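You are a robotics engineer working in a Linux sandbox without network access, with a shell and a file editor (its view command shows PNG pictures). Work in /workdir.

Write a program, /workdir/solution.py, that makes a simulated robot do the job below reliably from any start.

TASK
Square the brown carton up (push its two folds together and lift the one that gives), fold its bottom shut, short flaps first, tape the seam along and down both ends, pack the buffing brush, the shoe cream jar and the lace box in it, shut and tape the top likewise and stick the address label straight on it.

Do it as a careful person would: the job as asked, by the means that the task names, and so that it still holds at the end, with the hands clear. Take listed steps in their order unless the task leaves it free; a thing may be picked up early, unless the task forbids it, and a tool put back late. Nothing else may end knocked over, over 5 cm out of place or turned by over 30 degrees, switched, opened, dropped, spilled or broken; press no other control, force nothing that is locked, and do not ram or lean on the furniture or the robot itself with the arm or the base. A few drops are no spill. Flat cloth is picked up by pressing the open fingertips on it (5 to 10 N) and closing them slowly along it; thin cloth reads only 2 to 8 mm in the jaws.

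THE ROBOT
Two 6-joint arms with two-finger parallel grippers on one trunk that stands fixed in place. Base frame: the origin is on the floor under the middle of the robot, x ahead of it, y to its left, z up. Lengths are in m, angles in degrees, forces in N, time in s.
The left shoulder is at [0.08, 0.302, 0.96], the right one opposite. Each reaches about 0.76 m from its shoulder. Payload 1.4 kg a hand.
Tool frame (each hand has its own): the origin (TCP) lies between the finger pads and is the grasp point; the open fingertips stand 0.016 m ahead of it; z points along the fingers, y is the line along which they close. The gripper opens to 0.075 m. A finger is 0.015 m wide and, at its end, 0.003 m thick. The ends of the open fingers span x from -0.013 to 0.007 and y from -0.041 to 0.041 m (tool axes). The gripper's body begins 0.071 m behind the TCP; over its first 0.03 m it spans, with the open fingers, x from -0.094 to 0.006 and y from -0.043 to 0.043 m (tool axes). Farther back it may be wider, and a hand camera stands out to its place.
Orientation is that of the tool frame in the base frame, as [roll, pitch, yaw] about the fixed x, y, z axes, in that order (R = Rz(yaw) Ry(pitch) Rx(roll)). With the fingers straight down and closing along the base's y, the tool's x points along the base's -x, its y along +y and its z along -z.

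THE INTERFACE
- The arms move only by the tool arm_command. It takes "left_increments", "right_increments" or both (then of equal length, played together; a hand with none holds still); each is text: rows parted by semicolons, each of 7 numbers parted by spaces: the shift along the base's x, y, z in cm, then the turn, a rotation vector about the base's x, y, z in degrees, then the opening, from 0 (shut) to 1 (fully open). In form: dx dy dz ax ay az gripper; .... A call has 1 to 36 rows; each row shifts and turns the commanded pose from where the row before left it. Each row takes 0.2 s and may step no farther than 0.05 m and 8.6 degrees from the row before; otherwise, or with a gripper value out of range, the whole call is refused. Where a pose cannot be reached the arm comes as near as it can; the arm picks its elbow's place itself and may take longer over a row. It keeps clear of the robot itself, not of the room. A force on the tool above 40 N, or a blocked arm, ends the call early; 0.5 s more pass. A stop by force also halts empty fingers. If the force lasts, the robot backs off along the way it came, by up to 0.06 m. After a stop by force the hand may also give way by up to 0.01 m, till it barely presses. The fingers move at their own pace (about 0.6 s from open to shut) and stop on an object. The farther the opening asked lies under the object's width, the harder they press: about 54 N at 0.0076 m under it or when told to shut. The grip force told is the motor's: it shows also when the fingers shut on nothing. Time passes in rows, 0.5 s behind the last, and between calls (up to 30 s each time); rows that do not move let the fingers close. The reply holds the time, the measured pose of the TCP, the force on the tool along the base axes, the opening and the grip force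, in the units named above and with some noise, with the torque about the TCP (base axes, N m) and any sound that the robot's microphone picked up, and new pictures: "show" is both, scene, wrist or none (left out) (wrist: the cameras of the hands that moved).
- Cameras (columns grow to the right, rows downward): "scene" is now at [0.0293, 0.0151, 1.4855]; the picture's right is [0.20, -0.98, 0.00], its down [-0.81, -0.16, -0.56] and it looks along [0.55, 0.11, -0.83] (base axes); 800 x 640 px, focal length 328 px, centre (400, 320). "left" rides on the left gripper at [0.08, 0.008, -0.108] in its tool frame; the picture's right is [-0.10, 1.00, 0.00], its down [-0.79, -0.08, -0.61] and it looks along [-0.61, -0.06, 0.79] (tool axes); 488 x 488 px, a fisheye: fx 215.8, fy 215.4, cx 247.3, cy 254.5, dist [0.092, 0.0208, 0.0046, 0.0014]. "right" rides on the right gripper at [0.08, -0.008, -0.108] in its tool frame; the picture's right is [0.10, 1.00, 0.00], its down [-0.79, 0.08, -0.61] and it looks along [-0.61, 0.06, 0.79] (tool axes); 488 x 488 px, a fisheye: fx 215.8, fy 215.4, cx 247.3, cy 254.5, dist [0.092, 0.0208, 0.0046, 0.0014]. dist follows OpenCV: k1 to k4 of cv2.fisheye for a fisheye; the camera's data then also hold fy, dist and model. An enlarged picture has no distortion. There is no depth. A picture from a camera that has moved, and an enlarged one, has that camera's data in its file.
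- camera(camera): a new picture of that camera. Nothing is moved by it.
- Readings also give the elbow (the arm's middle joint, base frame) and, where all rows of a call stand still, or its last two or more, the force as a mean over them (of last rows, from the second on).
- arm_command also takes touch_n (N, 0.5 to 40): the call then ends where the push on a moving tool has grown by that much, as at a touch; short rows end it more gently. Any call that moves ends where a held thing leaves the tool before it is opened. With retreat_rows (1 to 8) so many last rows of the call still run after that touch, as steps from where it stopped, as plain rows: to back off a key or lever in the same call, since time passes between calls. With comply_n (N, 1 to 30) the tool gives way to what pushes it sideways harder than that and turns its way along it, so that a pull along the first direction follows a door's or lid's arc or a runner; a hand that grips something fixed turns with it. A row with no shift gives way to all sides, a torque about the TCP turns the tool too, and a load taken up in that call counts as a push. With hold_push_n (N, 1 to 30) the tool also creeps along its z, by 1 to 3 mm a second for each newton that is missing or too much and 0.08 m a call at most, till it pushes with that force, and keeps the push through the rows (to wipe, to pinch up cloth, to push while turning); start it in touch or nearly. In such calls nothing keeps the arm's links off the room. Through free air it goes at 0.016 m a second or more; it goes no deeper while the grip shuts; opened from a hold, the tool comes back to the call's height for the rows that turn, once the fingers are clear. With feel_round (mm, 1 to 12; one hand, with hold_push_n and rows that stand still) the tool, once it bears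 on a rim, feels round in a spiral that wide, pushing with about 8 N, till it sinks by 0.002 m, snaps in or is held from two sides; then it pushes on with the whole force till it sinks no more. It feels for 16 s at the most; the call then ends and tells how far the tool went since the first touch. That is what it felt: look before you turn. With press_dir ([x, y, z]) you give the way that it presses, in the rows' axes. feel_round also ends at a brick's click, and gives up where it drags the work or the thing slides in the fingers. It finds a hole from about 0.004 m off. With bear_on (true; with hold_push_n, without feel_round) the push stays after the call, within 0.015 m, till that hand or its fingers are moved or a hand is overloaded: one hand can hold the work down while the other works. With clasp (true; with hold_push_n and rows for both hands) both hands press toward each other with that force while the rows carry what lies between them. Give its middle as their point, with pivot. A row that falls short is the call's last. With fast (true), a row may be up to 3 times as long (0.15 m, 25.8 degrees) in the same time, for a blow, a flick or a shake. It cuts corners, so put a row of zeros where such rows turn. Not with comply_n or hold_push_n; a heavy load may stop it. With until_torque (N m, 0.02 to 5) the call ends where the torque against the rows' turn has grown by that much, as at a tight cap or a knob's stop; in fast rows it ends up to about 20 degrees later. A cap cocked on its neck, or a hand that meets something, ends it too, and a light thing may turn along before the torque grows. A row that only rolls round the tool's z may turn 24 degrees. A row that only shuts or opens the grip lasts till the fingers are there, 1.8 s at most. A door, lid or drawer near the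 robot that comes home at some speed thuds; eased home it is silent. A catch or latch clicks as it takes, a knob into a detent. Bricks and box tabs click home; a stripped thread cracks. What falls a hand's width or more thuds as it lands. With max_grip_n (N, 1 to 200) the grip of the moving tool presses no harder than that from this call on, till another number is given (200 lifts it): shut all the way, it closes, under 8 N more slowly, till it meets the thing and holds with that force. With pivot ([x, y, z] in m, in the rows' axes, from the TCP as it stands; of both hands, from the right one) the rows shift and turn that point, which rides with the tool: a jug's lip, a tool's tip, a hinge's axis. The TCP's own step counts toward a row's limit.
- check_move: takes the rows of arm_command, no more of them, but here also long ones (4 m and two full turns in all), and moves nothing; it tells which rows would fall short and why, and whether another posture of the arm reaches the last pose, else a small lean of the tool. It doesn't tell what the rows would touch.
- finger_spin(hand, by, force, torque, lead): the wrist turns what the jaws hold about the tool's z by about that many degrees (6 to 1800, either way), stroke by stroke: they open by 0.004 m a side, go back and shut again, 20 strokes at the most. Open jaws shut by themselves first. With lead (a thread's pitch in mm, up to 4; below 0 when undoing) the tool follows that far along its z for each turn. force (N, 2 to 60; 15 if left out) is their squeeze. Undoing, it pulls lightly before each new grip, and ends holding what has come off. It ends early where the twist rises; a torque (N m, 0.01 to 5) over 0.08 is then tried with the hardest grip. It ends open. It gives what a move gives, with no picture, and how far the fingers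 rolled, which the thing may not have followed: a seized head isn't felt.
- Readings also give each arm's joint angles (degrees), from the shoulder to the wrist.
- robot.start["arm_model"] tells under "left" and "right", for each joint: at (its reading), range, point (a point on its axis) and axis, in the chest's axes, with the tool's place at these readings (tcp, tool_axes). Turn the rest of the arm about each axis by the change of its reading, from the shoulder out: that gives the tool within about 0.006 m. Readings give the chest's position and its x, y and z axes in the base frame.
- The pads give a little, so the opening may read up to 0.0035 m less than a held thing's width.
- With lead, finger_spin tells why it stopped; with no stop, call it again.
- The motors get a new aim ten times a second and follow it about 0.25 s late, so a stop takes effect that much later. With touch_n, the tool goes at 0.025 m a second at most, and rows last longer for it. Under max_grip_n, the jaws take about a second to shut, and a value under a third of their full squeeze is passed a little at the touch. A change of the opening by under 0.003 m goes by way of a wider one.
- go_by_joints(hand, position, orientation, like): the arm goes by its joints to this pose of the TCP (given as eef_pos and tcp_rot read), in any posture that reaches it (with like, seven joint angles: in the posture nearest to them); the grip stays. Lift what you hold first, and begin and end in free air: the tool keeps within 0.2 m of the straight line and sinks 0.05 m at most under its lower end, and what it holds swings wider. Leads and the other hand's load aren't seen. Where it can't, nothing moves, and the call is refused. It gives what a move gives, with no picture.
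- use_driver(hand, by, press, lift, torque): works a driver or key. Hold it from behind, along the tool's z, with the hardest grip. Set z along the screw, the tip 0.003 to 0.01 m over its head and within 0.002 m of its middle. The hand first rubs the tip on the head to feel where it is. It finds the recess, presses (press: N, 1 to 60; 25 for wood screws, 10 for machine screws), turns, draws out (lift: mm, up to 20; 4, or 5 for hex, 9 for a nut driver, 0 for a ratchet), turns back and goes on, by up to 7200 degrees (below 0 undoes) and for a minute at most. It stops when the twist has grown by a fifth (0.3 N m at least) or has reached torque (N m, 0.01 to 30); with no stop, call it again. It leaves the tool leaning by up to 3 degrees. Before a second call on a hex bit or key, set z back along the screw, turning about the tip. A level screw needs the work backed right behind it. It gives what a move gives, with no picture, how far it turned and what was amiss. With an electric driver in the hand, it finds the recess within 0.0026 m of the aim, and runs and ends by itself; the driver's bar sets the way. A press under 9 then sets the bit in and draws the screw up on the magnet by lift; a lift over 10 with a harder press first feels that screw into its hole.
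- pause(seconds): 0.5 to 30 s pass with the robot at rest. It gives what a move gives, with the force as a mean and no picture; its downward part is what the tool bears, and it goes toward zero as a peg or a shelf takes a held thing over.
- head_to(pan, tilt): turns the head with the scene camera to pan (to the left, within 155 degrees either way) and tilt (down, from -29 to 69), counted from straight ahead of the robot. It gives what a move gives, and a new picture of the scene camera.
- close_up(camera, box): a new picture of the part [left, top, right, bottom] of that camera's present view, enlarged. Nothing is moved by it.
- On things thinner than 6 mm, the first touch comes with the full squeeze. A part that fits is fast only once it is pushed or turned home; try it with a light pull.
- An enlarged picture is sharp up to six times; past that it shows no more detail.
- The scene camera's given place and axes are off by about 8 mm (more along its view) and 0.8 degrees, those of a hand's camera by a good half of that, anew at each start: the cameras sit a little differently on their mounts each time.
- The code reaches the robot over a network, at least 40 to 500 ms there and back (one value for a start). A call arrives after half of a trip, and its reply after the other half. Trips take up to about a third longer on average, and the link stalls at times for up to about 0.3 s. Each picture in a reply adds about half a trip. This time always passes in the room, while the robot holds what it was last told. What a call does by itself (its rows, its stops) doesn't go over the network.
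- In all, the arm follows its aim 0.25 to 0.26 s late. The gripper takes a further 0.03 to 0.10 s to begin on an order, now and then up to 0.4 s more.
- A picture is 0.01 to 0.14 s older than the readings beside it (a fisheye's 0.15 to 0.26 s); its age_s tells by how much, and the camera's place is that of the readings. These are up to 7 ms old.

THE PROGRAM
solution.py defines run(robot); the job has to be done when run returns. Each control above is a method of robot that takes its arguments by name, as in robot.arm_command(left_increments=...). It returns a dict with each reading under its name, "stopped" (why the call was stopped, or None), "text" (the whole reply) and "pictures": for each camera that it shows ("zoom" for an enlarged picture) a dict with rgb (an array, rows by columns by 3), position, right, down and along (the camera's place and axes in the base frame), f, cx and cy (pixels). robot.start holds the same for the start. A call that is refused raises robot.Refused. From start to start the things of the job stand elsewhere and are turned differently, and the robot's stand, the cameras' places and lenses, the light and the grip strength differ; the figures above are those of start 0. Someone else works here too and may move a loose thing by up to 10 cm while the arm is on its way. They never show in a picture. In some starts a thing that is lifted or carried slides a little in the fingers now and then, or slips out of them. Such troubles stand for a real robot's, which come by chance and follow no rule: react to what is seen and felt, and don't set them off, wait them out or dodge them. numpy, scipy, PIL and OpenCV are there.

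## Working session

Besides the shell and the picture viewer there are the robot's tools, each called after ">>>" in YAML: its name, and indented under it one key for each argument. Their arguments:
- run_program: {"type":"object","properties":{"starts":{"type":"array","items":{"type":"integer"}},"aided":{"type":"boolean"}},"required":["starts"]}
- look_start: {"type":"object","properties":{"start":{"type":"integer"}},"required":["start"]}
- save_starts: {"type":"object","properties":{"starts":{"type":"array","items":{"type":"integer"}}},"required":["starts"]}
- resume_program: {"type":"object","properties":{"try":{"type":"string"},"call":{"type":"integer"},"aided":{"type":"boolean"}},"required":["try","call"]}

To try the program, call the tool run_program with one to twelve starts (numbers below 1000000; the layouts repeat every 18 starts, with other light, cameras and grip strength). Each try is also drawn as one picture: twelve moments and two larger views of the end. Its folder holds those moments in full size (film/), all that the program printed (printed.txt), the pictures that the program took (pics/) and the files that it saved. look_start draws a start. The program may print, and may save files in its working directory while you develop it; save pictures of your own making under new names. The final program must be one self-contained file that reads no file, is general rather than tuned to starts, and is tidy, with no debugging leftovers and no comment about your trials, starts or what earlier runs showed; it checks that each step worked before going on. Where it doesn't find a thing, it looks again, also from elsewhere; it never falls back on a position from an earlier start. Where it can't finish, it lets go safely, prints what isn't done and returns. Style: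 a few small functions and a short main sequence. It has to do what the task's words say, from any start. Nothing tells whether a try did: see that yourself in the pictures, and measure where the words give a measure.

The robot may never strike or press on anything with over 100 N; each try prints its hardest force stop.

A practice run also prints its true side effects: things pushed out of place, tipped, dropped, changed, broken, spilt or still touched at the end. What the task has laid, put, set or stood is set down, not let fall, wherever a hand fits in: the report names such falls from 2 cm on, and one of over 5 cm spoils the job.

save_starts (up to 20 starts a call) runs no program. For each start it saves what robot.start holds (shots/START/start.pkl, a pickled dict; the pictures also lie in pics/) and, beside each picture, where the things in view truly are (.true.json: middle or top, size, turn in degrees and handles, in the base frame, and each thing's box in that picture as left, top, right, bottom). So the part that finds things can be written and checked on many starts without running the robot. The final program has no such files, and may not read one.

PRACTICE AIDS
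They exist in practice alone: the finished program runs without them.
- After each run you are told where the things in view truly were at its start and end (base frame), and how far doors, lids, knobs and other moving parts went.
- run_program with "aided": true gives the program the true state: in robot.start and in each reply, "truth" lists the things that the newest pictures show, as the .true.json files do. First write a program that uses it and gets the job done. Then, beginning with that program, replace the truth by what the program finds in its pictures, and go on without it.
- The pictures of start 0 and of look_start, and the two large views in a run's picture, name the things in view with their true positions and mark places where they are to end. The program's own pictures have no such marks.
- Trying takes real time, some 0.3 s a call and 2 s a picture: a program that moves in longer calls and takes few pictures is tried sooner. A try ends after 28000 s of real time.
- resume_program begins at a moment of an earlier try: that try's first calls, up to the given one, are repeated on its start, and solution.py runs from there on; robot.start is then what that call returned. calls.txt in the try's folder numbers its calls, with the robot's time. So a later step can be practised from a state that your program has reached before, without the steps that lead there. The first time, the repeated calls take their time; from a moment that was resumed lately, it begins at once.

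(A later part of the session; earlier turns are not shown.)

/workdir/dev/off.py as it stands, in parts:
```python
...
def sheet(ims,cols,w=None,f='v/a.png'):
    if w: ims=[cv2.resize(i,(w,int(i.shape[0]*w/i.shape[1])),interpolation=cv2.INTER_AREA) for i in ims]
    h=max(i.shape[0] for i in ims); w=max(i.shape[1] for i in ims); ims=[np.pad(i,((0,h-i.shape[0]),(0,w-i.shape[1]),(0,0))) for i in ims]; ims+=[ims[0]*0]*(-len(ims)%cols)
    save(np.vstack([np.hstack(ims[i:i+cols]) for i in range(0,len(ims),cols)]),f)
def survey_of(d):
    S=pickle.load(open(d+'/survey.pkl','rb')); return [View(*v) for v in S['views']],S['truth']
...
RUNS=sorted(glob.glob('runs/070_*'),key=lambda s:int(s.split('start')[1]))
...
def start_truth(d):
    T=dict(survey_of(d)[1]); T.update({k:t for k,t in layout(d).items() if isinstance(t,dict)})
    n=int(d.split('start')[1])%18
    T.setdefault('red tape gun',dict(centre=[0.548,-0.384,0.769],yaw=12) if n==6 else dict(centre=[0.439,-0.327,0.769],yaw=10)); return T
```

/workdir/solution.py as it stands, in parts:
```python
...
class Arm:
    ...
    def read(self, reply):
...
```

```bash
cd /workdir; for f in sq tp lf gun ta fp pk clr; do echo "#### $f"; cat dev/$f.py; done
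```

```text
#### sq
def crack(b,hR=0.0088,force=24,dx=-0.01):
    L,R=b.L,b.R; fl,fr,a,l=flat_frame(b); fl=fl+a*dx; fr=fr+a*dx
    RL,RR=rot(a,-38)@frame(-Z,-a),rot(a,20)@frame(-Z,-a)
    pl,pr=fl+l*0.009,fr-l*0.012
    b.go([to(pl+Z*0.09,RL,1,at=TIP,finger=1),to(pl+Z*0.025)],[to(pr+Z*0.09,RR,1,at=TIP,finger=-1),to(pr+Z*0.02)]); b.settle('left','right',n=1)
    b.go(to(pl-Z*0.005),to(pr-Z*0.012),v=0.04)
    z0=R.now()[2]; pl=L.now()
    b.go(to(pl,push=-Z*6),to(A(*pr[:2],z0+hR)),v=0.05); b.settle('right',tol=0.0008)
    b.go(right=to(R.p+l*0.045),v=0.03)
    b.go(to(L.now(),push=-Z*6-l*(force-6)),to(R.now(),push=l*force))
    s0=np.linalg.norm(L.now()-R.now())
    b.go(right=to(R.now()+Z*0.045+l*0.006),v=0.03)
    shrink=s0-np.linalg.norm(L.now()-R.now()); b.carton('shrink %.1f'%(shrink*1e3))
    return a,l,z0
def swing(b,a,l,z0,end=145):
    L,R=b.L,b.R; t=R.now(); th0=np.arcsin((t[2]-z0-0.0037)/0.15); O=t+0.15*(np.cos(th0)*l-np.sin(th0)*Z)
    def arc(th,inward,along):
        th=np.radians(th); e=-np.cos(th)*l+np.sin(th)*Z; tan=np.sin(th)*l+np.cos(th)*Z
        return to(O+0.15*e,push=-e*inward+tan*along)
    b.go(to(push=-Z*6-l*8),arc(27,14,3),v=0.05)
    b.go(to(grip=0))
    b.go([to(push=-Z*6-l*4)],[arc(40,8,3),arc(55,6,3),arc(70,4,3),arc(80,3,3),arc(90,2,2)],v=0.06); b.carton('90'); b.rep()
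    b.go(right=to(R.p-Z*0.024,push=l*1.5-Z*4),v=0.04); b.carton('top'); b.rep(); b.zoom('scene',O+Z*0.07+l*0.1,130,b.last)
    b.go(to(L.now()+l*0.03+Z*0.04,push=0),v=0.08); b.go(to(L.p+Z*0.15+l*0.08)); b.carton('left off')
    top=R.now()
    def over(th,slide=0): th=np.radians(th); return to(top+0.15*(-np.cos(th)*l+(np.sin(th)-1)*Z)-l*slide,push=-Z*3)
    b.go(right=[over(105),over(120)],v=0.06); b.carton('120'); b.rep()
    b.go(right=[over(130,0.025),over(end,0.06)],v=0.06); b.carton('end'); b.rep(); b.zoom('scene',O+Z*0.07+l*0.1,130,b.last)
    b.go(right=[over(130,0.06),over(115,0.06),over(100,0.06)],v=0.06); b.carton('back'); b.rep()
    b.go(right=to(R.p+Z*0.06-l*0.03,push=0),v=0.06); b.carton('free')
    return O
#### tp
HALF_L,HALF_W,REACH,SHUT=0.1136,0.0785,0.127,0.055
def box_R(yaw,k): return rot(Z,yaw)@rot(Y,90*k)
def rest_height(R,shut): return TABLE+abs(R[2,2])*HALF_W+max(R[2,0]*(SHUT if shut else REACH),-R[2,0]*REACH)
def tip(b,xy0,yaw0,k,xy1,yaw1,shut=False,turn=1,force=10,spot=(0.01,0,0)):
    def pose(h,t,style,lift=0,out=0,push=0):
        s=SIDE[h]; yaw=yaw0+(yaw1-yaw0)*t; R=box_R(yaw,k+turn*t); phi,iota=style
        C=A(*(A(xy0)+(A(xy1)-A(xy0))*t),rest_height(R,shut)+lift)
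        T=box_R(yaw,phi/90+turn*t)@frame(rot(Z,-s*iota)@X,y=-s*Z)
        return to(C+R@(A(spot)+Y*s*(HALF_L+out)),T,0.85,push=-s*R[:,1]*push,at=TIP)
    marks=[(0,0,0.03),(0,0,0),(0.4,0.018,0),(0.7,0.018,0),(1,0.018,0),(1,0,0.03)]
    def score(h,style): return min(margin(h,w['p']-w['R']@TIP,w['R']) for w in (pose(h,m[0],style,*m[1:]) for m in marks))
    style={h:max(((p,i) for p in range(15,60 if turn else 95,5) for i in(35,45,55,65)),key=lambda s:score(h,s)) for h in SIDE}
    print(style,[round(score(h,style[h])) for h in SIDE])
    def go(*steps,**kw): b.go(*[[pose(h,t,style[h],*rest) for t,*rest in steps] for h in SIDE],**kw)
    go((0,0.07,0.05),(0,0,0.025),w=60); b.settle('left','right',n=1); b.rep('beside')
    go((0,0,0),v=0.04); go((0,0,0,force)); b.rep('clasp')
    go(*[(t,0.018,0,force) for t in np.linspace(0,1,10)],v=0.1,w=30); b.carton('turned'); b.rep()
    go((1,-0.003,0,force),v=0.04); b.carton('down'); b.rep()
    go((1,0,0),(1,0,0.03),v=0.06)
    b.go(*[to(a.p+Z*0.04+(SIDE[h]*Y-X)*0.05,turn_toward(a.R)) for h,a in b.arm.items()]); b.carton('free')
def turn_toward(R): return turn(R,frame(A(0.5,0,-1),-X),0.5)
#### lf
def aim(az,el,roll=0): return rot(Z,az)@rot(Y,el)@rot(X,roll)@frame(X,-Z)
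def stand_pose(b,tag='look'):
    b.carton(tag); t=b.truth['brown carton']; yaw=(t['yaw']+180)%180-90; c=A(t['centre'])
    return c+rot(Z,yaw)@X*0.0765*(1 if c[2]>0.83 else -1)+Z*0.0505,yaw
def pinch(c,yaw,s,th=0,out=0,grip=None,push=0,k=1):
    F=rot(Z,yaw); Q=rot(Y,-s*th); R=F@Q@aim(-90*k,47)
    return to(c+F@(X*s*0.0765+Q@A(0,0.068*k,0.058))-R[:,2]*out,R,grip,push=-Z*push if np.isscalar(push) else push,at=(0,0,0))
def on_flap(c,yaw,s,th,r,l,off=0):
    return c+rot(Z,yaw)@(X*s*0.0765+rot(Y,-s*th)@A(s*(0.004+off),l,r))
def on_short(c,yaw,s,th,N=0,V=0,off=0,r=0.052):
    F=rot(Z,yaw); o=F@Y*s; t=np.radians(th); e=np.cos(t)*Z-o*np.sin(t); n=o*np.cos(t)+Z*np.sin(t)
    return to(c-Z*0.004+o*0.1117+e*r+n*(0.005+off),F@aim(-s*90,np.interp(th,(0,60,120),(35,55,72))),0,at=TIP,push=-n*N-Z*V)
def crease(b,h,force=5.5):
    c,yaw=stand_pose(b); F=rot(Z,yaw); s=SIDE[h]; o=F@Y*s; g='right' if s>0 else 'left'
    def step(th,N=0,V=0,off=0):
        return {h:on_short(c,yaw,s,th,N,V,off),g:to(c-Z*0.03-o*(0.1157+off),F@aim(s*90,35),0,at=TIP,push=o*N*max(np.cos(np.radians(th)),0))}
    def go(*steps,**kw): b.go(**{k:[s[k] for s in steps] for k in SIDE},**kw)
    go(step(0,off=0.04),step(0,off=0.012),w=70); b.settle('left','right',n=1)
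    go(step(0),step(5,force,2),step(15,force,2),step(30,3,2.5),step(45,2,2),step(60,1,2),step(75,0,2),step(90,0,2),step(100,0,2),v=0.05)
    go(*[step(t) for t in(90,70,50)],step(30,off=0.04),v=0.12); b.carton('free')
def deep(b,h):
    c,yaw=stand_pose(b); F=rot(Z,yaw); s=SIDE[h]; o=F@Y*s; H=c-Z*0.004+o*0.1117; g='right' if s>0 else 'left'
    def step(th,N=0,off=0,r=0.052): return {h:on_short(c,yaw,s,th,N,0,off,r),g:pinch(c,yaw,-1,push=o*N*np.cos(np.radians(th))-Z*2,k=-s)}
    def go(*steps,**kw): b.go(**{k:[s[k] for s in steps] for k in SIDE},**kw)
    b.go(**{h:[step(30,off=0.04)[h],step(45,off=0.01)[h]],g:[pinch(c,yaw,-1,0,0.06,0.45,k=-s),pinch(c,yaw,-1,k=-s)]},w=70); b.settle('left','right',n=1); b.go(**{g:to(grip=0)}); b.rep('by')
    go(step(60,1),step(75,2),step(90,2),step(105,2),step(120,2),step(132,2,r=0.055),step(141,3,r=0.057),v=0.05)
    b.robot.pause(seconds=25); c1,y1=stand_pose(b,'most')
    d=(c1-Z*0.004+rot(Z,y1)@Y*s*0.1117-b.arm[h].now()); print('   d %.0f h %.0f'%(d@o*1e3,d[2]*1e3),(c1-c).round(3),b.arm[h].force.round())
    go(*[step(t) for t in(130,110,90,60)],step(40,off=0.04),v=0.12); b.go(**{g:to(grip=0.45,push=0)}); 
    if h=='left': b.go(**{g:pinch(c,yaw,-1,0,0.06,k=-s)})
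def longs(b,xy,yaw):
    c0,yaw0=stand_pose(b); c=A(*xy,c0[2]); F=rot(Z,yaw); L,R=b.L,b.R
    b.go(pinch(c0,yaw0,-1),to(A(0.35,-0.33,1.0),aim(20,60),0,at=TIP),w=70); b.settle('left',n=1); b.go(to(grip=0)); b.rep('pinch',['left'])
    b.go([pinch(c0+(c-c0)*t,yaw0+(yaw-yaw0)*t,-1) for t in(0.33,0.66,1)],v=0.08,w=20); b.settle('left',n=1)
    b.go(pinch(c,yaw,-1,push=3)); stand_pose(b)
    for th in(15,30,42): b.go(pinch(c,yaw,-1,th,push=7),w=20); b.carton('roll%d'%th)
    b.go(pinch(c,yaw,-1,21),w=30); b.go(to(grip=0.4)); b.go(pinch(c,yaw,-1,21,0.06),v=0.1); b.carton('let go')
    c,yaw=stand_pose(b); F=rot(Z,yaw)
    def press(th,N=0,off=0,back=0): return to(on_flap(c,yaw,-1,th,0.058,-0.08-back,off),F@aim(0,55),0,at=TIP,push=F@rot(Y,th)@X*N)
    b.go([pinch(c,yaw,1,0,0.06),pinch(c,yaw,1)],[press(15,0,0.04,0.08),press(15,0,0.012)],w=70); b.settle('left','right',n=1); b.go(to(grip=0))
    need=lambda th: np.interp(th,(18,45,60,90),(0,5,6.3,8)); TH=(30,45,60,75,90)
    b.go([to(push=-F@X*0.7*need(t)*np.cos(np.radians(t))) for t in TH],[press(t,need(t)) for t in TH]+[press(90,11)],v=0.05); b.carton('near'); b.rep()
    for th in(15,30,42): b.go(pinch(c,yaw,1,th,push=4),w=20); b.carton('roll%d'%th)
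    b.go(pinch(c,yaw,1,21),w=30); b.go(to(grip=0.4)); b.go(pinch(c,yaw,1,21,0.06),v=0.1); b.carton('let go')
    c,yaw=stand_pose(b); F=rot(Z,yaw); T=F@aim(-90,52); f=1 if T[:,1]@F@X>0 else -1
    def hook(th,N=0,off=0,l=0.045): return to(on_flap(c,yaw,1,th,0.06,l,off),T,0.44,at=TIP,finger=f,push=-F@rot(Y,-th)@X*N)
    b.go([hook(15,0,0.012,0.15),hook(15,0,0.012)],w=70); b.settle('left',n=1); b.rep('by')
    for th in TH: b.go(hook(th,need(th)),v=0.05); print('   hook',th,(F.T@(L.now()-c)*1e3).round(),(F.T@L.lag()*1e3).round()); b.carton('   ')
    b.go(to(at=TIP,push=-Z*16)); b.carton('held'); b.rep()
    b.go(right=[press(90),press(90,0,0.08),to(A(0.35,-0.33,1.0),DOWN,1,at=(0,0,0))],w=70); b.carton('alone'); b.rep(); b.zoom('scene',c,90,b.last)
#### gun
ROLLER=A(0.1415,-0.0505,0.003); GRIP=A(-0.047,-0.018,-0.002); GUN_COM=A(0.02,0,0)
def gun_pose(b):
    t=b.truth['red tape gun']; print('gun',t['centre'],t['yaw'],t['tilt']); return A(t['centre']),rot(Z,t['yaw'])
def grip_frame(flip,tilt):
    g=np.radians(tilt); return frame(A(np.sin(g),0,-np.cos(g)),X*flip)
def gun_R(u,h):
    h=np.radians(h); gx=-(np.cos(h)*u+np.sin(h)*Z); gz=np.cross(Z,u); return np.column_stack([gx,np.cross(gz,gx),gz])
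def take_gun(b,flip,tilt,weight=3):
    b.cam(); c,G=gun_pose(b); K=grip_frame(flip,tilt); p=c+G@GRIP; R=b.R
    print('margin',margin('right',p,G@K),margin('right',p+Z*0.07,G@K))
    b.go(right=[to(p+Z*0.07,G@K,0.8,at=(0,0,0)),to(p+Z*0.04)],w=70); b.settle('right',n=1); b.go(right=to(p),v=0.06); b.settle('right',n=1); b.rep('at',['right'])
    b.go(right=to(grip=0)); print('gap',R.gap,b.r['right_grip_force'],b.robot.pause(seconds=0.6)['right_ft_force'])
    R.load=(weight,K.T@(GUN_COM-GRIP)); return p,G,K
def lay_gun(b,p,G,K):
    b.go(right=[to(p+Z*0.04,G@K,at=(0,0,0)),to(p+Z*0.015)],v=0.1); b.settle('right',n=1); b.rep('over',['right']); b.cam(); gun_pose(b)
    b.R.load=None; b.go(right=to(p),v=0.04); b.rep('laid',['right']); b.go(right=to(grip=0.8)); b.go(right=to(p+Z*0.08),v=0.1)
#### ta
def fetch_gun(b,u):
    travel(b,'right',A(0.42,-0.43,0.93),DOWN,0.8)
    p,G,K=take_gun(b,1,10,4); b.go(right=to(p+Z*0.08),v=0.05)
    b.go(right=[to(A(0.42,-0.40,0.90),rot(Z,-140)@K),to(A(0.47,-0.30,1.07),gun_R(u,90)@K)]); b.R.use(K.T@(ROLLER-GRIP)); return K
LOG=[]
def gun_truth(b,K,fix=False):
    b.cam(); t=b.truth['red tape gun']; G=b.R.Rm@K.T; mine=b.R.tcp-G@GRIP; hd=A(t['handles'][0])-t['centre']
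    LOG.append((b.R.joints.tolist(),b.R.push.tolist(),b.R.at.tolist(),t))
    w=np.cross(unit(G@A(-0.097,-0.018,0)),unit(hd)); roller=A(t['centre'])+Rot.from_rotvec(w).as_matrix()@G@ROLLER
    if fix: b.R.use(b.R.Rm.T@(roller-b.R.tcp))
    return roller
def stiffness(a): J=jac(a.hand,a.q,a.point())[:3]; return np.linalg.inv(J@np.diag(1/STIFF)@J.T)
def felt(a):
    J=jac(a.hand,a.q,a.point())[:3]; tau=np.radians(a.q-a.qm)*STIFF; W=1/np.sqrt(STIFF)
    return a.push+np.linalg.lstsq(J.T*W[:,None],tau*W,rcond=None)[0]
def tape(b,c,yaw):
    F=rot(Z,yaw); u=F@Y; K=fetch_gun(b,u); R=b.R; state=dict(T=0.,side=0.)
    def at(l,h,e,push=0): return to(c+u*l+Z*h,gun_R(u,e)@K,push=push)
    def show(tag,zoom=True):
        b.carton(tag)
        if zoom: b.zoom('scene',R.now(),75,b.last)
    def step(l,h,e,way,N,tries=2):
        w=np.radians(way); t=np.cos(w)*u+np.sin(w)*Z; n=np.cos(w)*Z-np.sin(w)*u
        for _ in range(tries):
            b.go(right=at(l,h,e,t*state['T']+F@X*state['side']-n*N),v=0.04); err=R.lag(); k=stiffness(R)@(err-n*(n@err))
            state['T']=np.clip(state['T']+0.5*k@t,0,2); state['side']=np.clip(state['side']+0.5*k@F@X,-3,3)
            if np.linalg.norm(err-n*(n@err))<0.005: break
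        print('   l %4.0f h %3.0f at'%(l*1e3,h*1e3),(F.T@(R.now()-c)*1e3).round(),'T %.1f side %.1f'%(state['T'],state['side']),'felt',(F.T@felt(R)).round(1))
        if np.linalg.norm(R.lag())>0.022: show('lost'); raise SystemExit
    b.go(right=[at(-0.175,0.03,88),at(-0.16,-0.04,88)]); b.settle('right'); gun_truth(b,K,True); b.go(right=at(-0.145,-0.045,88)); b.settle('right'); print('moved',stand_pose(b),c,yaw)
    def true(): print('      true',(F.T@(gun_truth(b,K)-c)*1e3).round(),(F.T@(stand_pose(b,'  ')[0]-c)*1e3).round())
    for N in(0,1,1.5,2,2.5,3,3.5,4): print('N',N); step(-0.1256,-0.05,88,90,N,1)
    true()
    for h in np.arange(-0.045,-0.004,0.005): step(-0.1256,h,88,90,4,1)
    true()
    step(-0.1256,0.004,88,90,0,1); state.update(T=0,side=0); step(-0.122,0.018,88,45,0,1); step(-0.102,0.019,88,0,0,2)
    for N in(1,1.5,2,2.5,3,3.5,4): print('N',N); step(-0.102,0.016,88,0,N,1)
    true()
    for l in(-0.096,-0.09,-0.084,-0.078,-0.072,-0.066,-0.06,-0.04): step(l,0.016,88,0,6,1)
    true()
    b.go(to(push=0),v=0.05); T=F@aim(-133,26); spot=c+F@A(0.055,0.02,0.004)
    b.go([to(b.L.p+Z*0.02+u*0.03),to(spot+Z*0.02-T[:,2]*0.06,T,0,at=TIP)],w=60)
    for l,e in((-0.01,82),(0.02,70),(0.05,55),(0.075,43),(0.085,36)): step(l,0.016,e,0,6)
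    b.go([to(spot+Z*0.012),to(spot),to(push=-Z*12)],v=0.06); b.rep('hold'); true()
    for l in(0.09,0.095,0.1,0.105): step(l,0.016,36,0,4,1)
    step(0.108,0.016,36,0,0,1); step(0.12,0.017,36,-30,0,1); step(0.13,0.004,36,-60,0,2); step(0.128,-0.008,36,-90,0,2)
    for N in(1,1.5,2,2.5,3,3.5,4,4.5): print('N',N); step(0.1256,-0.008,36,-90,N,1)
    true()
    for h in np.arange(-0.013,-0.056,-0.005): step(0.1256,h,36,-90,4.5,1)
    true(); show('down'); step(0.1256,-0.05,36,-90,0,1)
    b.go([to(push=0),to(spot+Z*0.03-T[:,2]*0.08),to(A(0.42,0.25,0.97),aim(-40,60))],w=60)
    for e in(42,48,54,60,66): step(0.1256,-0.05,e,-90,0,1)
    for l,h in((0.14,-0.04),(0.16,-0.02),(0.17,0),(0.17,0.03)): step(l,h,60,-90,0,1)
    b.go(right=at(0.17,0.06,62),v=0.08); b.go(right=[at(0,0.08,80),at(-0.2,0.08,88)]); b.carton('away'); b.zoom('scene',c,75,b.last)
    return K
#### fp
def stow_gun(b,K,c,yaw):
    G=rot(Z,yaw); b.R.use((0,0,0)); b.R.load=(4,K.T@(GUN_COM-GRIP))
    b.go(right=[to(A(0.42,-0.40,0.92),rot(Z,-140)@K),to(c+G@GRIP+Z*0.08,G@K)]); lay_gun(b,c+G@GRIP,G,K)
def slide(b,c0,yaw0,xy,yaw1,force=5):
    c1=A(*xy,c0[2])
    def pose(h,t,style,out=0,push=0,back=0):
        s=SIDE[h]; F=rot(Z,yaw0+(yaw1-yaw0)*t); o=F@Y*s; T=F@aim(-s*style[0],style[1])
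        return to(c0+(c1-c0)*t-Z*0.05-F@X*0.05+o*(HALF_L+out)-T[:,2]*back,T,0,at=TIP,push=-o*push)
    marks=[(0,0.02,0,0.08),(0,0),(0.5,0),(1,0),(1,0.02,0,0.08)]
    def score(h,style): return min(margin(h,w['p']-w['R']@TIP,w['R']) for w in (pose(h,m[0],style,*m[1:]) for m in marks))
    style={h:max(((p,i) for p in(30,40,50,60) for i in(30,40,50,60)),key=lambda s:score(h,s)) for h in SIDE}
    print(style,[round(score(h,style[h])) for h in SIDE])
    def go(*steps,**kw): b.go(*[[pose(h,t,style[h],*rest) for t,*rest in steps] for h in SIDE],**kw)
    go((0,0.02,0,0.08),(0,0.02),w=60); b.settle('left','right',n=1); go((0,0),(0,0,force),v=0.04); b.rep('clasp')
    go(*[(t,0,force) for t in np.linspace(0,1,5)],v=0.08,w=20); b.rep('slid'); stand_pose(b,'slid')
    go((1,0),(1,0.02),(1,0.02,0,0.08),v=0.1); stand_pose(b,'free')
#### pk
def lean(h,pitch,roll): s=SIDE[h]; return rot(Y,-roll)@rot(X,-s*pitch)@frame(-Z,Y*s)
PLACES={'buffing brush':('left',0.043,0.0,0,22,0,0.012,0.042),'shoe cream jar':('right',-0.008,0.022,12,0,0,0.024,0.052),'lace box':('left',-0.008,-0.035,20,0,-0.023,0.018,0.045)}
def pack(b,name):
    h,x,l,pitch,roll,off,up,width=PLACES[name]; a=b.arm[h]; s=SIDE[h]; up=max(up,0.021)
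    b.cam(); t=b.truth[name]; c=A(*t['centre'][:2],TABLE+up)
    turns=(t['yaw']-90,t['yaw']+90) if 'jar' not in name else range(-180,180,15)
    poses=[(c-rot(Z,w)@Y*off,rot(Z,w)@lean(h,pitch,0)) for w in turns]
    p,T=max(poses,key=lambda w:min(margin(h,*w),margin(h,w[0]+Z*0.08,w[1]))); print(name,'margin',margin(h,p,T))
    a.use((0,0,0)); travel(b,h,p+Z*0.12,T,1); b.go(**{h:to(p+Z*0.04)}); b.settle(h,n=1); b.go(**{h:to(p)},v=0.08); b.settle(h,n=1); b.go(**{h:to(grip=0)},max_grip_n=20); b.robot.pause(seconds=0.6)
    b.go(**{h:to(p+Z*0.15)}); print('gap',a.gap,b.r[h+'_grip_force'])
    c,yaw=stand_pose(b); F=rot(Z,yaw)
    def at(x,l,z,pitch,roll): return to(A(*(c+F@A(x,l,0))[:2],z),F@lean(h,pitch,roll))
    floor=0.7477+up+0.004*(roll>0); path=[(-0.01,s*0.0,0.965,pitch+18,22),(x*0.4,l*0.5,0.90,pitch+6,10+roll*0.3),(x*0.8,l,0.85,pitch,roll*0.7),(x,l,floor+0.02,pitch,roll)]
    print('margins',[round(margin(h,w['p'],w['R'])) for w in (at(*w) for w in path)])
    b.go(**{h:[to(A(0.36,s*0.22,0.97),at(*path[0])['R']),at(*path[0])]},w=50); b.settle(h,n=1)
    for w in path[1:]: b.go(**{h:at(*w)},v=0.08); b.rep('in',[h])
    b.settle(h,n=1); b.go(**{h:at(x,l,floor-0.003,pitch,roll)},v=0.04); b.rep('down',[h]); b.cam(); print(b.truth.get(name))
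    b.go(**{h:to(grip=(width+0.008)/0.075)},max_grip_n=200); b.go(**{h:[at(*w) for w in path[::-1]]},v=0.1); b.go(**{h:to(A(0.33,s*0.3,0.98),DOWN,1)},w=60)
    print('moved',stand_pose(b)[0]-c); print(name,F.T@(A(b.truth[name]['centre'])-c) if name in b.truth else None,b.truth[name]['tilt']); b.zoom('scene',c,80,b.last)
#### clr
import os,pickle,itertools; os.chdir('/workdir')
for f in('lib','lf','gun','tp'): exec(open('dev/%s.py'%f).read())
def hand_balls(hand,p,R,g):
    w=0.0375*g
    B=[(x,s*(w+y),z,r) for s in(1,-1) for x,y,z,r in((-0.003,0.002,0.01,0.006),(-0.03,0.008,-0.025,0.012),(-0.075,0.016,-0.058,0.014),(-0.006,0.016,-0.058,0.014))]
    B+=[(x,y,-0.086,0.017) for x in(-0.08,-0.044,-0.008) for y in(-0.028,0.028)]+[(-0.044,0,-0.125,0.035),(-0.044,0,-0.1663,0.045),(0.08,0,-0.108,0.02),(0.035,0,-0.125,0.01)]
    B=np.array(B); B[:,:3]=p+B[:,:3]@R.T; q=ik(hand,p,R)
    if q is None: return B
    s=SIDE[hand]; j1,j2,j4,j5,j6,j7=np.radians(q); e=A(np.cos(j1),-s*np.sin(j1),0); up=lambda t: np.sin(t)*e+np.cos(t)*Z
    w6=p+R@A(-0.044,0,-0.1663); w5=w6-0.074*up(j2+j4+j5)
    return np.vstack([B,[(*w5,0.045),(*(w5-0.08*up(j2+j4)),0.04)]])
def clearance(B,boxes):
    best=(B[:,2]-B[:,3]).min()-TABLE+0.01
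    for c,Q,h in boxes:
        d=abs((B[:,:3]-c)@Q)-h; best=min(best,(np.linalg.norm(np.maximum(d,0),axis=1)+np.minimum(d.max(1),0)-B[:,3]).min())
    return best*1e3
def pose(h,xy,yaw,k,t,style,lift=0,out=0,shut=True):
    s=SIDE[h]; R=box_R(yaw,k+t); phi,iota,spot=style
    C=A(*xy,rest_height(R,shut)+lift); T=box_R(yaw,phi/90+t)@frame(rot(Z,-s*iota)@X,y=-s*Z)
    return C+R@(X*spot+Y*s*(HALF_L+out))-T@TIP,T
marks=[(0,0,0.025),(0,0,0),(0.4,0.018,0),(0.7,0.018,0),(1,0,0),(1,0,0.025)]
```

```bash
cd /workdir; cat dev/lib.py | sed -n 60,190p; ls runs | tail -40
```

```text
CAL={k:np.zeros(15) for k in('scene','left','right')}
class Arm:
    def __init__(s,hand,r):
        s.hand=hand; s.at=np.zeros(3); s.finger=0; s.load=None; s.over=False; s.bend=np.zeros(6)
        s.grip=0 if r[hand+'_grip_force']>5 else min(1,r[hand+'_finger_gap']/0.075)
        s.read(r); s.rest()
    def read(s,r):
        s.told=pose_of(r,s.hand); q=ik(s.hand,*s.told); s.joints=np.delete(r[s.hand+'_joint angles'],2) if q is None else q
        s.qm=s.joints+CAL[s.hand][6:12]+s.bend; s.tcp,s.Rm=s.pose(s.qm); s.force=A(r[s.hand+'_ft_force']); s.gap=r[s.hand+'_finger_gap']
    def pose(s,q): p,R=fk(s.hand,q); return p+CAL[s.hand][12:],R
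    def solve(s,tcp,R): return ik(s.hand,tcp-CAL[s.hand][12:],R)
    def rest(s):
        s.cmd=s.told; s.R=s.Rm; s.p=s.now(); s.push=np.zeros(3); s.bias=np.zeros(6); s.way=np.zeros(6); s.q=s.qm
    def point(s): return s.at+Y*s.finger*0.0375*s.grip
    def now(s): return s.tcp+s.Rm@s.point()
    def lag(s): return s.p-s.now()
    def use(s,at=None,finger=None):
        old=s.point()
        if at is not None: s.at=A(at); s.finger=0
        if finger is not None: s.finger=finger
        s.p=s.p+s.R@(s.point()-old)
    def row(s):
        q=s.solve(s.p-s.R@s.point(),s.R)
        if q is None: raise RuntimeError('%s out of reach %s'%(s.hand,s.p))
        s.way=np.where(abs(q-s.q)>0.03,np.sign(q-s.q),s.way); s.q=q
        tau=jac(s.hand,q,s.point())[:3].T@s.push if s.push.any() else np.zeros(6)
        if s.load is not None: tau=tau+jac(s.hand,q,s.load[1])[2]*s.load[0]
        s.bend=-FLEX*tau; qc=q-CAL[s.hand][6:12]-s.bend+s.bias+s.way*FRICTION+np.degrees(tau/STIFF)
        over=np.maximum(LIM[:,0]-qc,qc-LIM[:,1])
        if over.max()>0 and not s.over: print('!! limit',s.hand,qc.round(),s.p)
        s.over=over.max()>0
        return (*fk(s.hand,np.clip(qc,LIM[:,0]+0.3,LIM[:,1]-0.3)),s.grip)
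class Bot:
    def __init__(s,robot):
        s.robot=robot; s.r=robot.start; s.truth={}
        if 'left_eef_pos' not in s.r: s.r=robot.pause(seconds=0.5)
        s.arm={h:Arm(h,s.r) for h in SIDE}; s.L,s.R=s.arm['left'],s.arm['right']; s.note(robot.start)
    def note(s,r):
        for t in r.get('truth',[]) or []: s.truth[t['name'].replace('brown carton ','')]=t
    def go(s,left=None,right=None,v=0.2,w=40,**kw):
        paths={h:([p] if isinstance(p,dict) else p) for h,p in (('left',left),('right',right)) if p is not None}
        rows={h:[] for h in paths}
        for i in range(max(map(len,paths.values()))):
            legs={}; n=1
            for h,path in paths.items():
                a=s.arm[h]; wp=path[i] if i<len(path) else {}
                a.use(wp.get('at'),wp.get('finger'))
                old=dict(p=a.p,R=a.R,grip=a.grip,push=a.push); new={k:wp.get(k,x) for k,x in old.items()}; new['push']=new['push']*np.ones(3)
                legs[h]=old,new
                n=max(n,np.linalg.norm(new['p']-old['p'])/(0.2*v),np.linalg.norm(ang(new['R'],old['R']))/(0.2*w),np.linalg.norm(new['push']-old['push'])/3,abs(new['grip']-old['grip'])*6*abs(a.finger))
            n=int(np.ceil(n-1e-6))
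            for t in np.arange(1,n+1)/n:
                for h,(old,new) in legs.items():
                    a=s.arm[h]; a.R=turn(old['R'],new['R'],t)
                    a.p,a.grip,a.push=(old[k]+(new[k]-old[k])*t for k in('p','grip','push'))
                    rows[h].append(a.row())
        return s.send(rows,**kw)
    def send(s,rows,**kw):
        text={h:[] for h in rows}
        for poses in zip(*rows.values()):
            steps={h:np.r_[100*(p-s.arm[h].cmd[0]),ang(R,s.arm[h].cmd[1])] for h,(p,R,g) in zip(rows,poses)}
            n=int(max(max(np.linalg.norm(d[:3])/4.9,np.linalg.norm(d[3:])/8.5) for d in steps.values()))+1
            for h,(p,R,g) in zip(rows,poses):
                text[h]+=[' '.join('%.4f'%x for x in (*steps[h]/n,g))]*n; s.arm[h].cmd=(p,R)
        for i in range(0,len(next(iter(text.values()))),36):
            s.r=s.robot.arm_command(**{h+'_increments':';'.join(t[i:i+36]) for h,t in text.items()},**kw)
            for a in s.arm.values(): a.read(s.r)
            extra=[l for l in s.r['text'].split('\n') if not l.startswith(('t:','left_','right_','chest','head pan','left joints','right joints','stops so far'))]
            if extra: print('   >> t%.0f'%s.r['t'],str(extra)[:330])
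            if s.r['stopped'] or 'out of reach' in s.r['text']:
                for a in s.arm.values(): a.rest()
                return False
        return True
    def settle(s,*hands,tol=0.0012,n=3):
        for _ in range(n):
            rows={}
            for h in hands:
                a=s.arm[h]
                if np.linalg.norm(a.lag())>tol:
                    e=a.q-a.qm; flip=(abs(e)>0.12)&(e*a.way<0)
                    a.bias=a.bias+0.8*e+np.where(flip,0.6*a.way*FRICTION,0); a.way=np.where(flip,-a.way,a.way); rows[h]=[a.row()]
            if not rows: break
            s.send(rows)
    def rep(s,tag='',hands=SIDE):
        print('%-7s t%.0f'%(tag,s.r['t']),' | '.join('%s %s lag %s %s F %s'%(h[0],s.arm[h].now().round(3),(s.arm[h].lag()*1e3).round(1),ang(s.arm[h].R,s.arm[h].Rm).round(),s.arm[h].force.round()) for h in hands))
    def cam(s,c='scene'):
        r=s.robot.camera(camera=c); s.note(r); s.last=r['pictures'][c]; return s.last
    def zoom(s,c,P,half,pic=None):
        pic=pic or s.cam(c); u,v=project(pic,P); H,W=pic['rgb'].shape[:2]; hv=half*H/W
        u=np.clip(u,half,W-half); v=np.clip(v,hv,H-hv)
        r=s.robot.close_up(camera=c,box=[int(u-half),int(v-hv),int(u+half),int(v+hv)]); s.note(r); return r['pictures']['zoom']
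    def carton(s,tag='',look=True):
        s.truth={k:t for k,t in s.truth.items() if 'now' not in t and k!='brown carton'}
        if look: s.cam()
        T=s.truth; c=T.get('brown carton',{})
        print(tag,'C',c.get('centre'),c.get('yaw'),c.get('tilt'),' '.join('%s:%.0f'%(''.join(w[0] for w in k.replace('back','K').replace(' flap','').split()),t['now']) for k,t in sorted(T.items()) if 'now' in t and (abs(t['now'])>1 or 'wall' in k)))
def project(pic,P):
    d=np.asarray(P,float)-pic['position']; x,y,z=d@pic['right'],d@pic['down'],d@pic['along']
    if 'dist' in pic:
        r=np.hypot(x,y)+1e-12; t=np.arctan2(r,z); k=pic['dist']; td=t*(1+k[0]*t**2+k[1]*t**4+k[2]*t**6+k[3]*t**8)
        return np.stack([pic['cx']+pic['f']*td*x/r,pic['cy']+pic['fy']*td*y/r],-1)
    return np.stack([pic['cx']+pic['f']*x/z,pic['cy']+pic['f']*y/z],-1)


def flat_frame(b):
    b.cam('scene'); w=b.truth['back wall']; a=-A(w['axis']); a[2]=0; a=unit(a); l=np.cross(Z,a); r=A(w['pivot']); r[2]=TABLE
    return r+l*0.37,r,a,l
def shift_thing(b,h,name,xy):
    t=b.truth[name]; c=A(t['centre']); yaw=(t['yaw']+90)%180-90
    p=A(c[0],c[1],TABLE+0.006); q=A(*xy,p[2])
    b.go(**{h:[to(p+Z*0.1,rot(Z,yaw)@DOWN,1,at=TIP),to(p+Z*0.04),to(p)]}); b.go(**{h:to(grip=0)})
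    b.go(**{h:[to(p+Z*0.08),to(q+Z*0.08,DOWN),to(q)]}); b.go(**{h:to(grip=1)}); b.go(**{h:to(q+Z*0.12)})
def resync(b):
    for h,a in b.arm.items():
        b.r=b.robot.go_by_joints(hand=h,position=[float(x) for x in a.told[0]],orientation=[float(x) for x in b.r[h+'_tcp_rot']])
        p,R=a.told; a.read(b.r); a.rest(); a.cmd=(p,R)
def park(b,**kw): b.go(to(A(0.3,0.33,0.97),DOWN,1,at=(0,0,0),push=0),to(A(0.3,-0.33,0.97),DOWN,1,at=(0,0,0),push=0),**kw)
def box_frame(b):
    """centre, long axis (to the left), axis (bottom to top) from the truth"""
    b.carton('box'); T=b.truth
    ws=[k for k in('back wall','left wall','right wall','front wall') if k in T]
    t=T['brown carton inside'] if 'brown carton inside' in T else None
    print({k:(T[k]['centre'],T[k].get('axis')) for k in ws},T.get('inside'))
def travel(b,h,p,R,grip=None,rate=9,**kw):
    a=b.arm[h]; q0,q1=a.q,a.solve(p-R@a.point(),R); rows=[]
    if grip is not None: a.grip=grip
    n=int(abs(q1-q0).max()/rate)+1
    for t in np.arange(1,n+1)/n:
        tcp,a.R=a.pose(q0+(q1-q0)*t); a.p=tcp+a.R@a.point(); rows.append(a.row())
    return b.send({h:rows},**kw)
CAL14=dict(scene=A([0.0011, 0.0007, -0.0094, -0.5238, 0.4463, -1.1016]),left=A([-0.0001, 0.005, 0.0024, 0.1415, -0.1581, -0.0679, 0.0552, 0.5086, 0.279, 2.9422, 1.1947, -6.0476, 0.0155, -0.0066, 0.0021]),right=A([-0.004, -0.0029, 0.0042, -0.154, 0.1618, -0.2078, -0.0222, 1.0205, 0.0302, -2.6403, -0.7302, 2.1214, -0.0075, -0.007, 0.0095]))
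042_start14
043_start14
044_start14
045_start14
046_start14
047_start14
048_start14
049_start14
050_start14
051_start14
052_start14
053_start14
054_start14
055_start14
056_start14
057_start14
058_start14
059_start14
060_start14
061_start14
062_start14
063_start14
064_start14
065_start14
066_start14
067_start14
068_start14
069_start14
070_start0
070_start1
070_start10
070_start12
070_start13
070_start14
070_start15
070_start16
070_start17
070_start3
070_start6
070_start7
```

```bash
cd /workdir; cat > /tmp/a.py <<'E'
exec(open('/workdir/dev/off.py').read())
ims=[]
for d in RUNS[:6]:
    V,T=survey_of(d); ims.append(V[1].rgb)
sheet(ims,3,640)
V,T=survey_of(RUNS[0])
for v in V: print(v.f,v.size,v.centre)
for k,t in start_truth(RUNS[0]).items(): print(k,t)
E
python3 /tmp/a.py; ls runs/067_start14 runs/067_start14/pics | head -80; tail -60 solution.py
```

```text
328.0 (800, 640) [399.5 319.5]
497.0 (800, 640) [401.  290.7]
1186.0 (800, 640) [-97.7 252.6]
1186.0 (800, 640) [903.9 252.6]
brown carton {'name': 'brown carton', 'centre': [0.473, 0.092, 0.742], 'size': [0.22, 0.101, 0.004], 'yaw': -110.0, 'tilt': 0, 'foot_top_z': [0.74, 0.743]}
buffing brush {'name': 'buffing brush', 'centre': [0.44, 0.364, 0.757], 'size': [0.12, 0.042, 0.034], 'yaw': -118.0, 'tilt': 0, 'foot_top_z': [0.74, 0.774], 'box': [231, 208, 305, 253]}
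inside {'name': 'brown carton inside', 'top': [0.431, 0.107, 0.818], 'size': [0.208, 0.138], 'yaw': -110.0}
shoe cream jar {'name': 'shoe cream jar', 'centre': [0.56, -0.323, 0.76], 'size': [0.052, 0.052, 0.041], 'yaw': 17.0, 'tilt': 0, 'foot_top_z': [0.74, 0.781], 'box': [18, 290, 42, 315]}
lace box {'name': 'lace box', 'centre': [0.391, 0.545, 0.752], 'size': [0.085, 0.045, 0.024], 'yaw': 121.0, 'tilt': 0, 'foot_top_z': [0.74, 0.764], 'box': [342, 161, 404, 220]}
address label {'name': 'address label', 'centre': [0.589, 0.418, 0.815], 'size': [0.076, 0.114, 0.0], 'yaw': -76.0, 'tilt': 0, 'foot_top_z': [0.814, 0.816]}
red tape gun {'name': 'red tape gun', 'centre': [0.54, -0.18, 0.769], 'size': [0.307, 0.125, 0.058], 'yaw': 12.0, 'tilt': 0, 'foot_top_z': [0.74, 0.798], 'handles': [[0.453, -0.216, 0.769]], 'box': [1, 251, 95, 342]}
label feeder {'name': 'label feeder', 'centre': [0.615, 0.424, 0.777], 'size': [0.12, 0.118, 0.075], 'yaw': -76.0, 'tilt': 0, 'foot_top_z': [0.74, 0.815], 'box': [267, 270, 318, 333]}
runs/067_start14:
calls.txt
film
film.png
pics
printed.txt
solution.py

runs/067_start14/pics:
397_zoom.json
397_zoom.png
400_scene.json
400_scene.png
405_scene.json
405_scene.png
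406_scene.json
406_scene.png
411_scene.json
411_scene.png
412_scene.json
412_scene.png
419_scene.json
419_scene.png
423_scene.json
423_scene.png
429_scene.json
429_scene.png
432_scene.json
432_scene.png
433_scene.json
433_scene.png
440_scene.json
440_scene.png
442_scene.json
442_scene.png
444_scene.json
444_scene.png
446_scene.json
446_scene.png
450_scene.json
450_scene.png
451_scene.json
451_scene.png
456_scene.json
456_scene.png
458_scene.json
458_scene.png
460_scene.json
460_scene.png
462_scene.json
462_scene.png
466_scene.json
466_scene.png
467_scene.json
467_scene.png
471_scene.json
471_scene.png
473_scene.json
473_scene.png
475_scene.json
475_scene.png
477_scene.json
477_scene.png
479_scene.json
479_scene.png
481_scene.json
481_scene.png
483_scene.json
483_scene.png
484_zoom.json
484_zoom.png
485_scene.json
485_scene.png
487_scene.json
487_scene.png
500_scene.json
500_scene.png
504_scene.json
504_scene.png
513_scene.json
        bot.travel(**{hand: READY})
        for posture in POSTURES:
            bot.travel(**{hand: vec(*posture)})
            shots.append((hand, arm.read_q, View(bot.robot.camera(camera=hand)['pictures'][hand])))
        bot.travel(**{hand: READY})
        bot.travel(**{hand: ASIDE})
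    errors, points = camera_errors(shots)
    correct(bot, errors)
    return points


def correct(bot, errors):
    """Adds errors of the mounts, and for the hands of their arms' readings, to those known."""
    for camera, error in errors.items():
        bot.mounts[camera] = bot.mounts[camera] + error[:6]
    for hand, arm in bot.arms.items():
        arm.error = arm.error + errors[hand][6:]
        arm.read(bot.reply)
        arm.p, arm.R, arm.q = arm.now(), arm.true_R, arm.true_q

# ---- practice only
import pickle,time,traceback
np.set_printoptions(precision=4,suppress=True,linewidth=200)
TRUTH={}; FRESH={}; NOW=dict(t=0,calls=0,pic=None); _log=open('log.txt','w'); T0=time.time()
def log(*a): print('[%d t%.0f]'%(NOW['calls'],NOW['t']),*a,file=_log,flush=True)
class Spy:
    def __init__(s,robot): s._r=robot; s.start=robot.start; s.Refused=robot.Refused; s.note(robot.start)
    def note(s,r):
        if r.get('truth'):
            FRESH.clear()
            for t in r['truth']: FRESH[t['name'].replace('brown carton ','')]=t
            TRUTH.update(FRESH)
    def __getattr__(s,name):
        def call(**kw):
            r=getattr(s._r,name)(**kw); NOW['calls']+=1; NOW['t']=r.get('t',NOW['t']); s.note(r)
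            extra=[l for l in r['text'].split('\n') if not l.startswith(('t:','left_','right_','chest','head pan','left joints','right joints','stops so far'))]
            if extra and name in('arm_command','pause'): log('  >>',str(extra)[:260])
            return r
        return call
def true_flat():
    w=TRUTH['back wall']; a=-vec(*w['axis'][:2],0); l=np.cross(Z,a); return vec(*w['pivot'][:2],TABLE)+l*0.185,bearing(a)
def rep(bot,tag=''): log(tag,' | '.join('%s %s lag %s'%(h[0],a.now().round(3),(a.lag()*1e3).round(1)) for h,a in bot.arms.items()))
_ce=camera_errors
def camera_errors(shots):
    pickle.dump([(c,q,v.picture) for c,q,v in shots],open('shots.pkl','wb')); t=time.time(); r=_ce(shots); log('solve %.0f s'%(time.time()-t),r[0],len(r[1])); pickle.dump(r,open('cal.pkl','wb')); return r
def run(robot):
    bot=Bot(Spy(robot)); pts=calibrate(bot); bot.robot.camera(camera='scene')
    c,yaw=true_flat(); F=rot(Z,yaw); d=(pts-c)@F; on=(abs(d[:,0])<0.12)&(abs(d[:,1])<0.18)&(abs(pts[:,2]-0.7525)<0.025)
    dz=0.7525-np.median(pts[on,2]); log('gauge',on.sum(),dz,np.percentile(pts[on,2],[10,25,75,90]))
    correct(bot,dict(scene=np.r_[bot.overview.axes.T@Z*dz,0,0,0],left=np.r_[np.zeros(14),dz],right=np.r_[np.zeros(14),dz]))
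    views=[bot.view(bot.robot.camera(camera='scene')['pictures']['scene'],'scene')]; truth=dict(FRESH)
    views+=[bot.look(vec(0.45,y,TABLE),r) for y,r in((0,0.55),(-0.36,0.25),(0.36,0.25))]
    pickle.dump(dict(views=[(v.picture,v.position,v.axes) for v in views],truth=truth),open('survey.pkl','wb'))
    m=vec(min(c[0],0.45),c[1],0.752); span=0.1
    def at(h,t,z,N=0): s=SIDE[h]; G=rot(Z,-np.sign(yaw)*10*t); return to(m-X*0.015*t+G@Y*s*span+Z*z,G@aim(-s*90,70,-s*90)@rot(Z,0),1,push=-Z*N,at=TIP)
    def at(h,t,z,N=0): s=SIDE[h]; G=rot(Z,-np.sign(yaw)*10*t); return to(m-X*0.015*t+G@Y*s*span+Z*z,G@aim(-s*90,70),1,push=-Z*N,at=TIP)
    bot.travel(READY,READY); bot.travel(at('left',0,0.07),at('right',0,0.07)); bot.go(at('left',0,0.01),at('right',0,0.01)); bot.settle()
    bot.go(*[[at(h,0,0),at(h,0,0,6)] for h in SIDE],speed=0.04); rep(bot,'pressed')
    bot.go(*[at(h,1,0,6) for h in SIDE],speed=0.05); rep(bot,'dragged'); bot.go(*[[at(h,1,0),at(h,1,0.07)] for h in SIDE]); bot.travel(READY,READY); bot.robot.camera(camera='scene')
    c1,y1=true_flat(); want=m-X*0.015+rot(Z,-np.sign(yaw)*10)@(c-m); log('drag',c,yaw,'turned',y1-yaw,'miss',c1-want); log('real',time.time()-T0)
```

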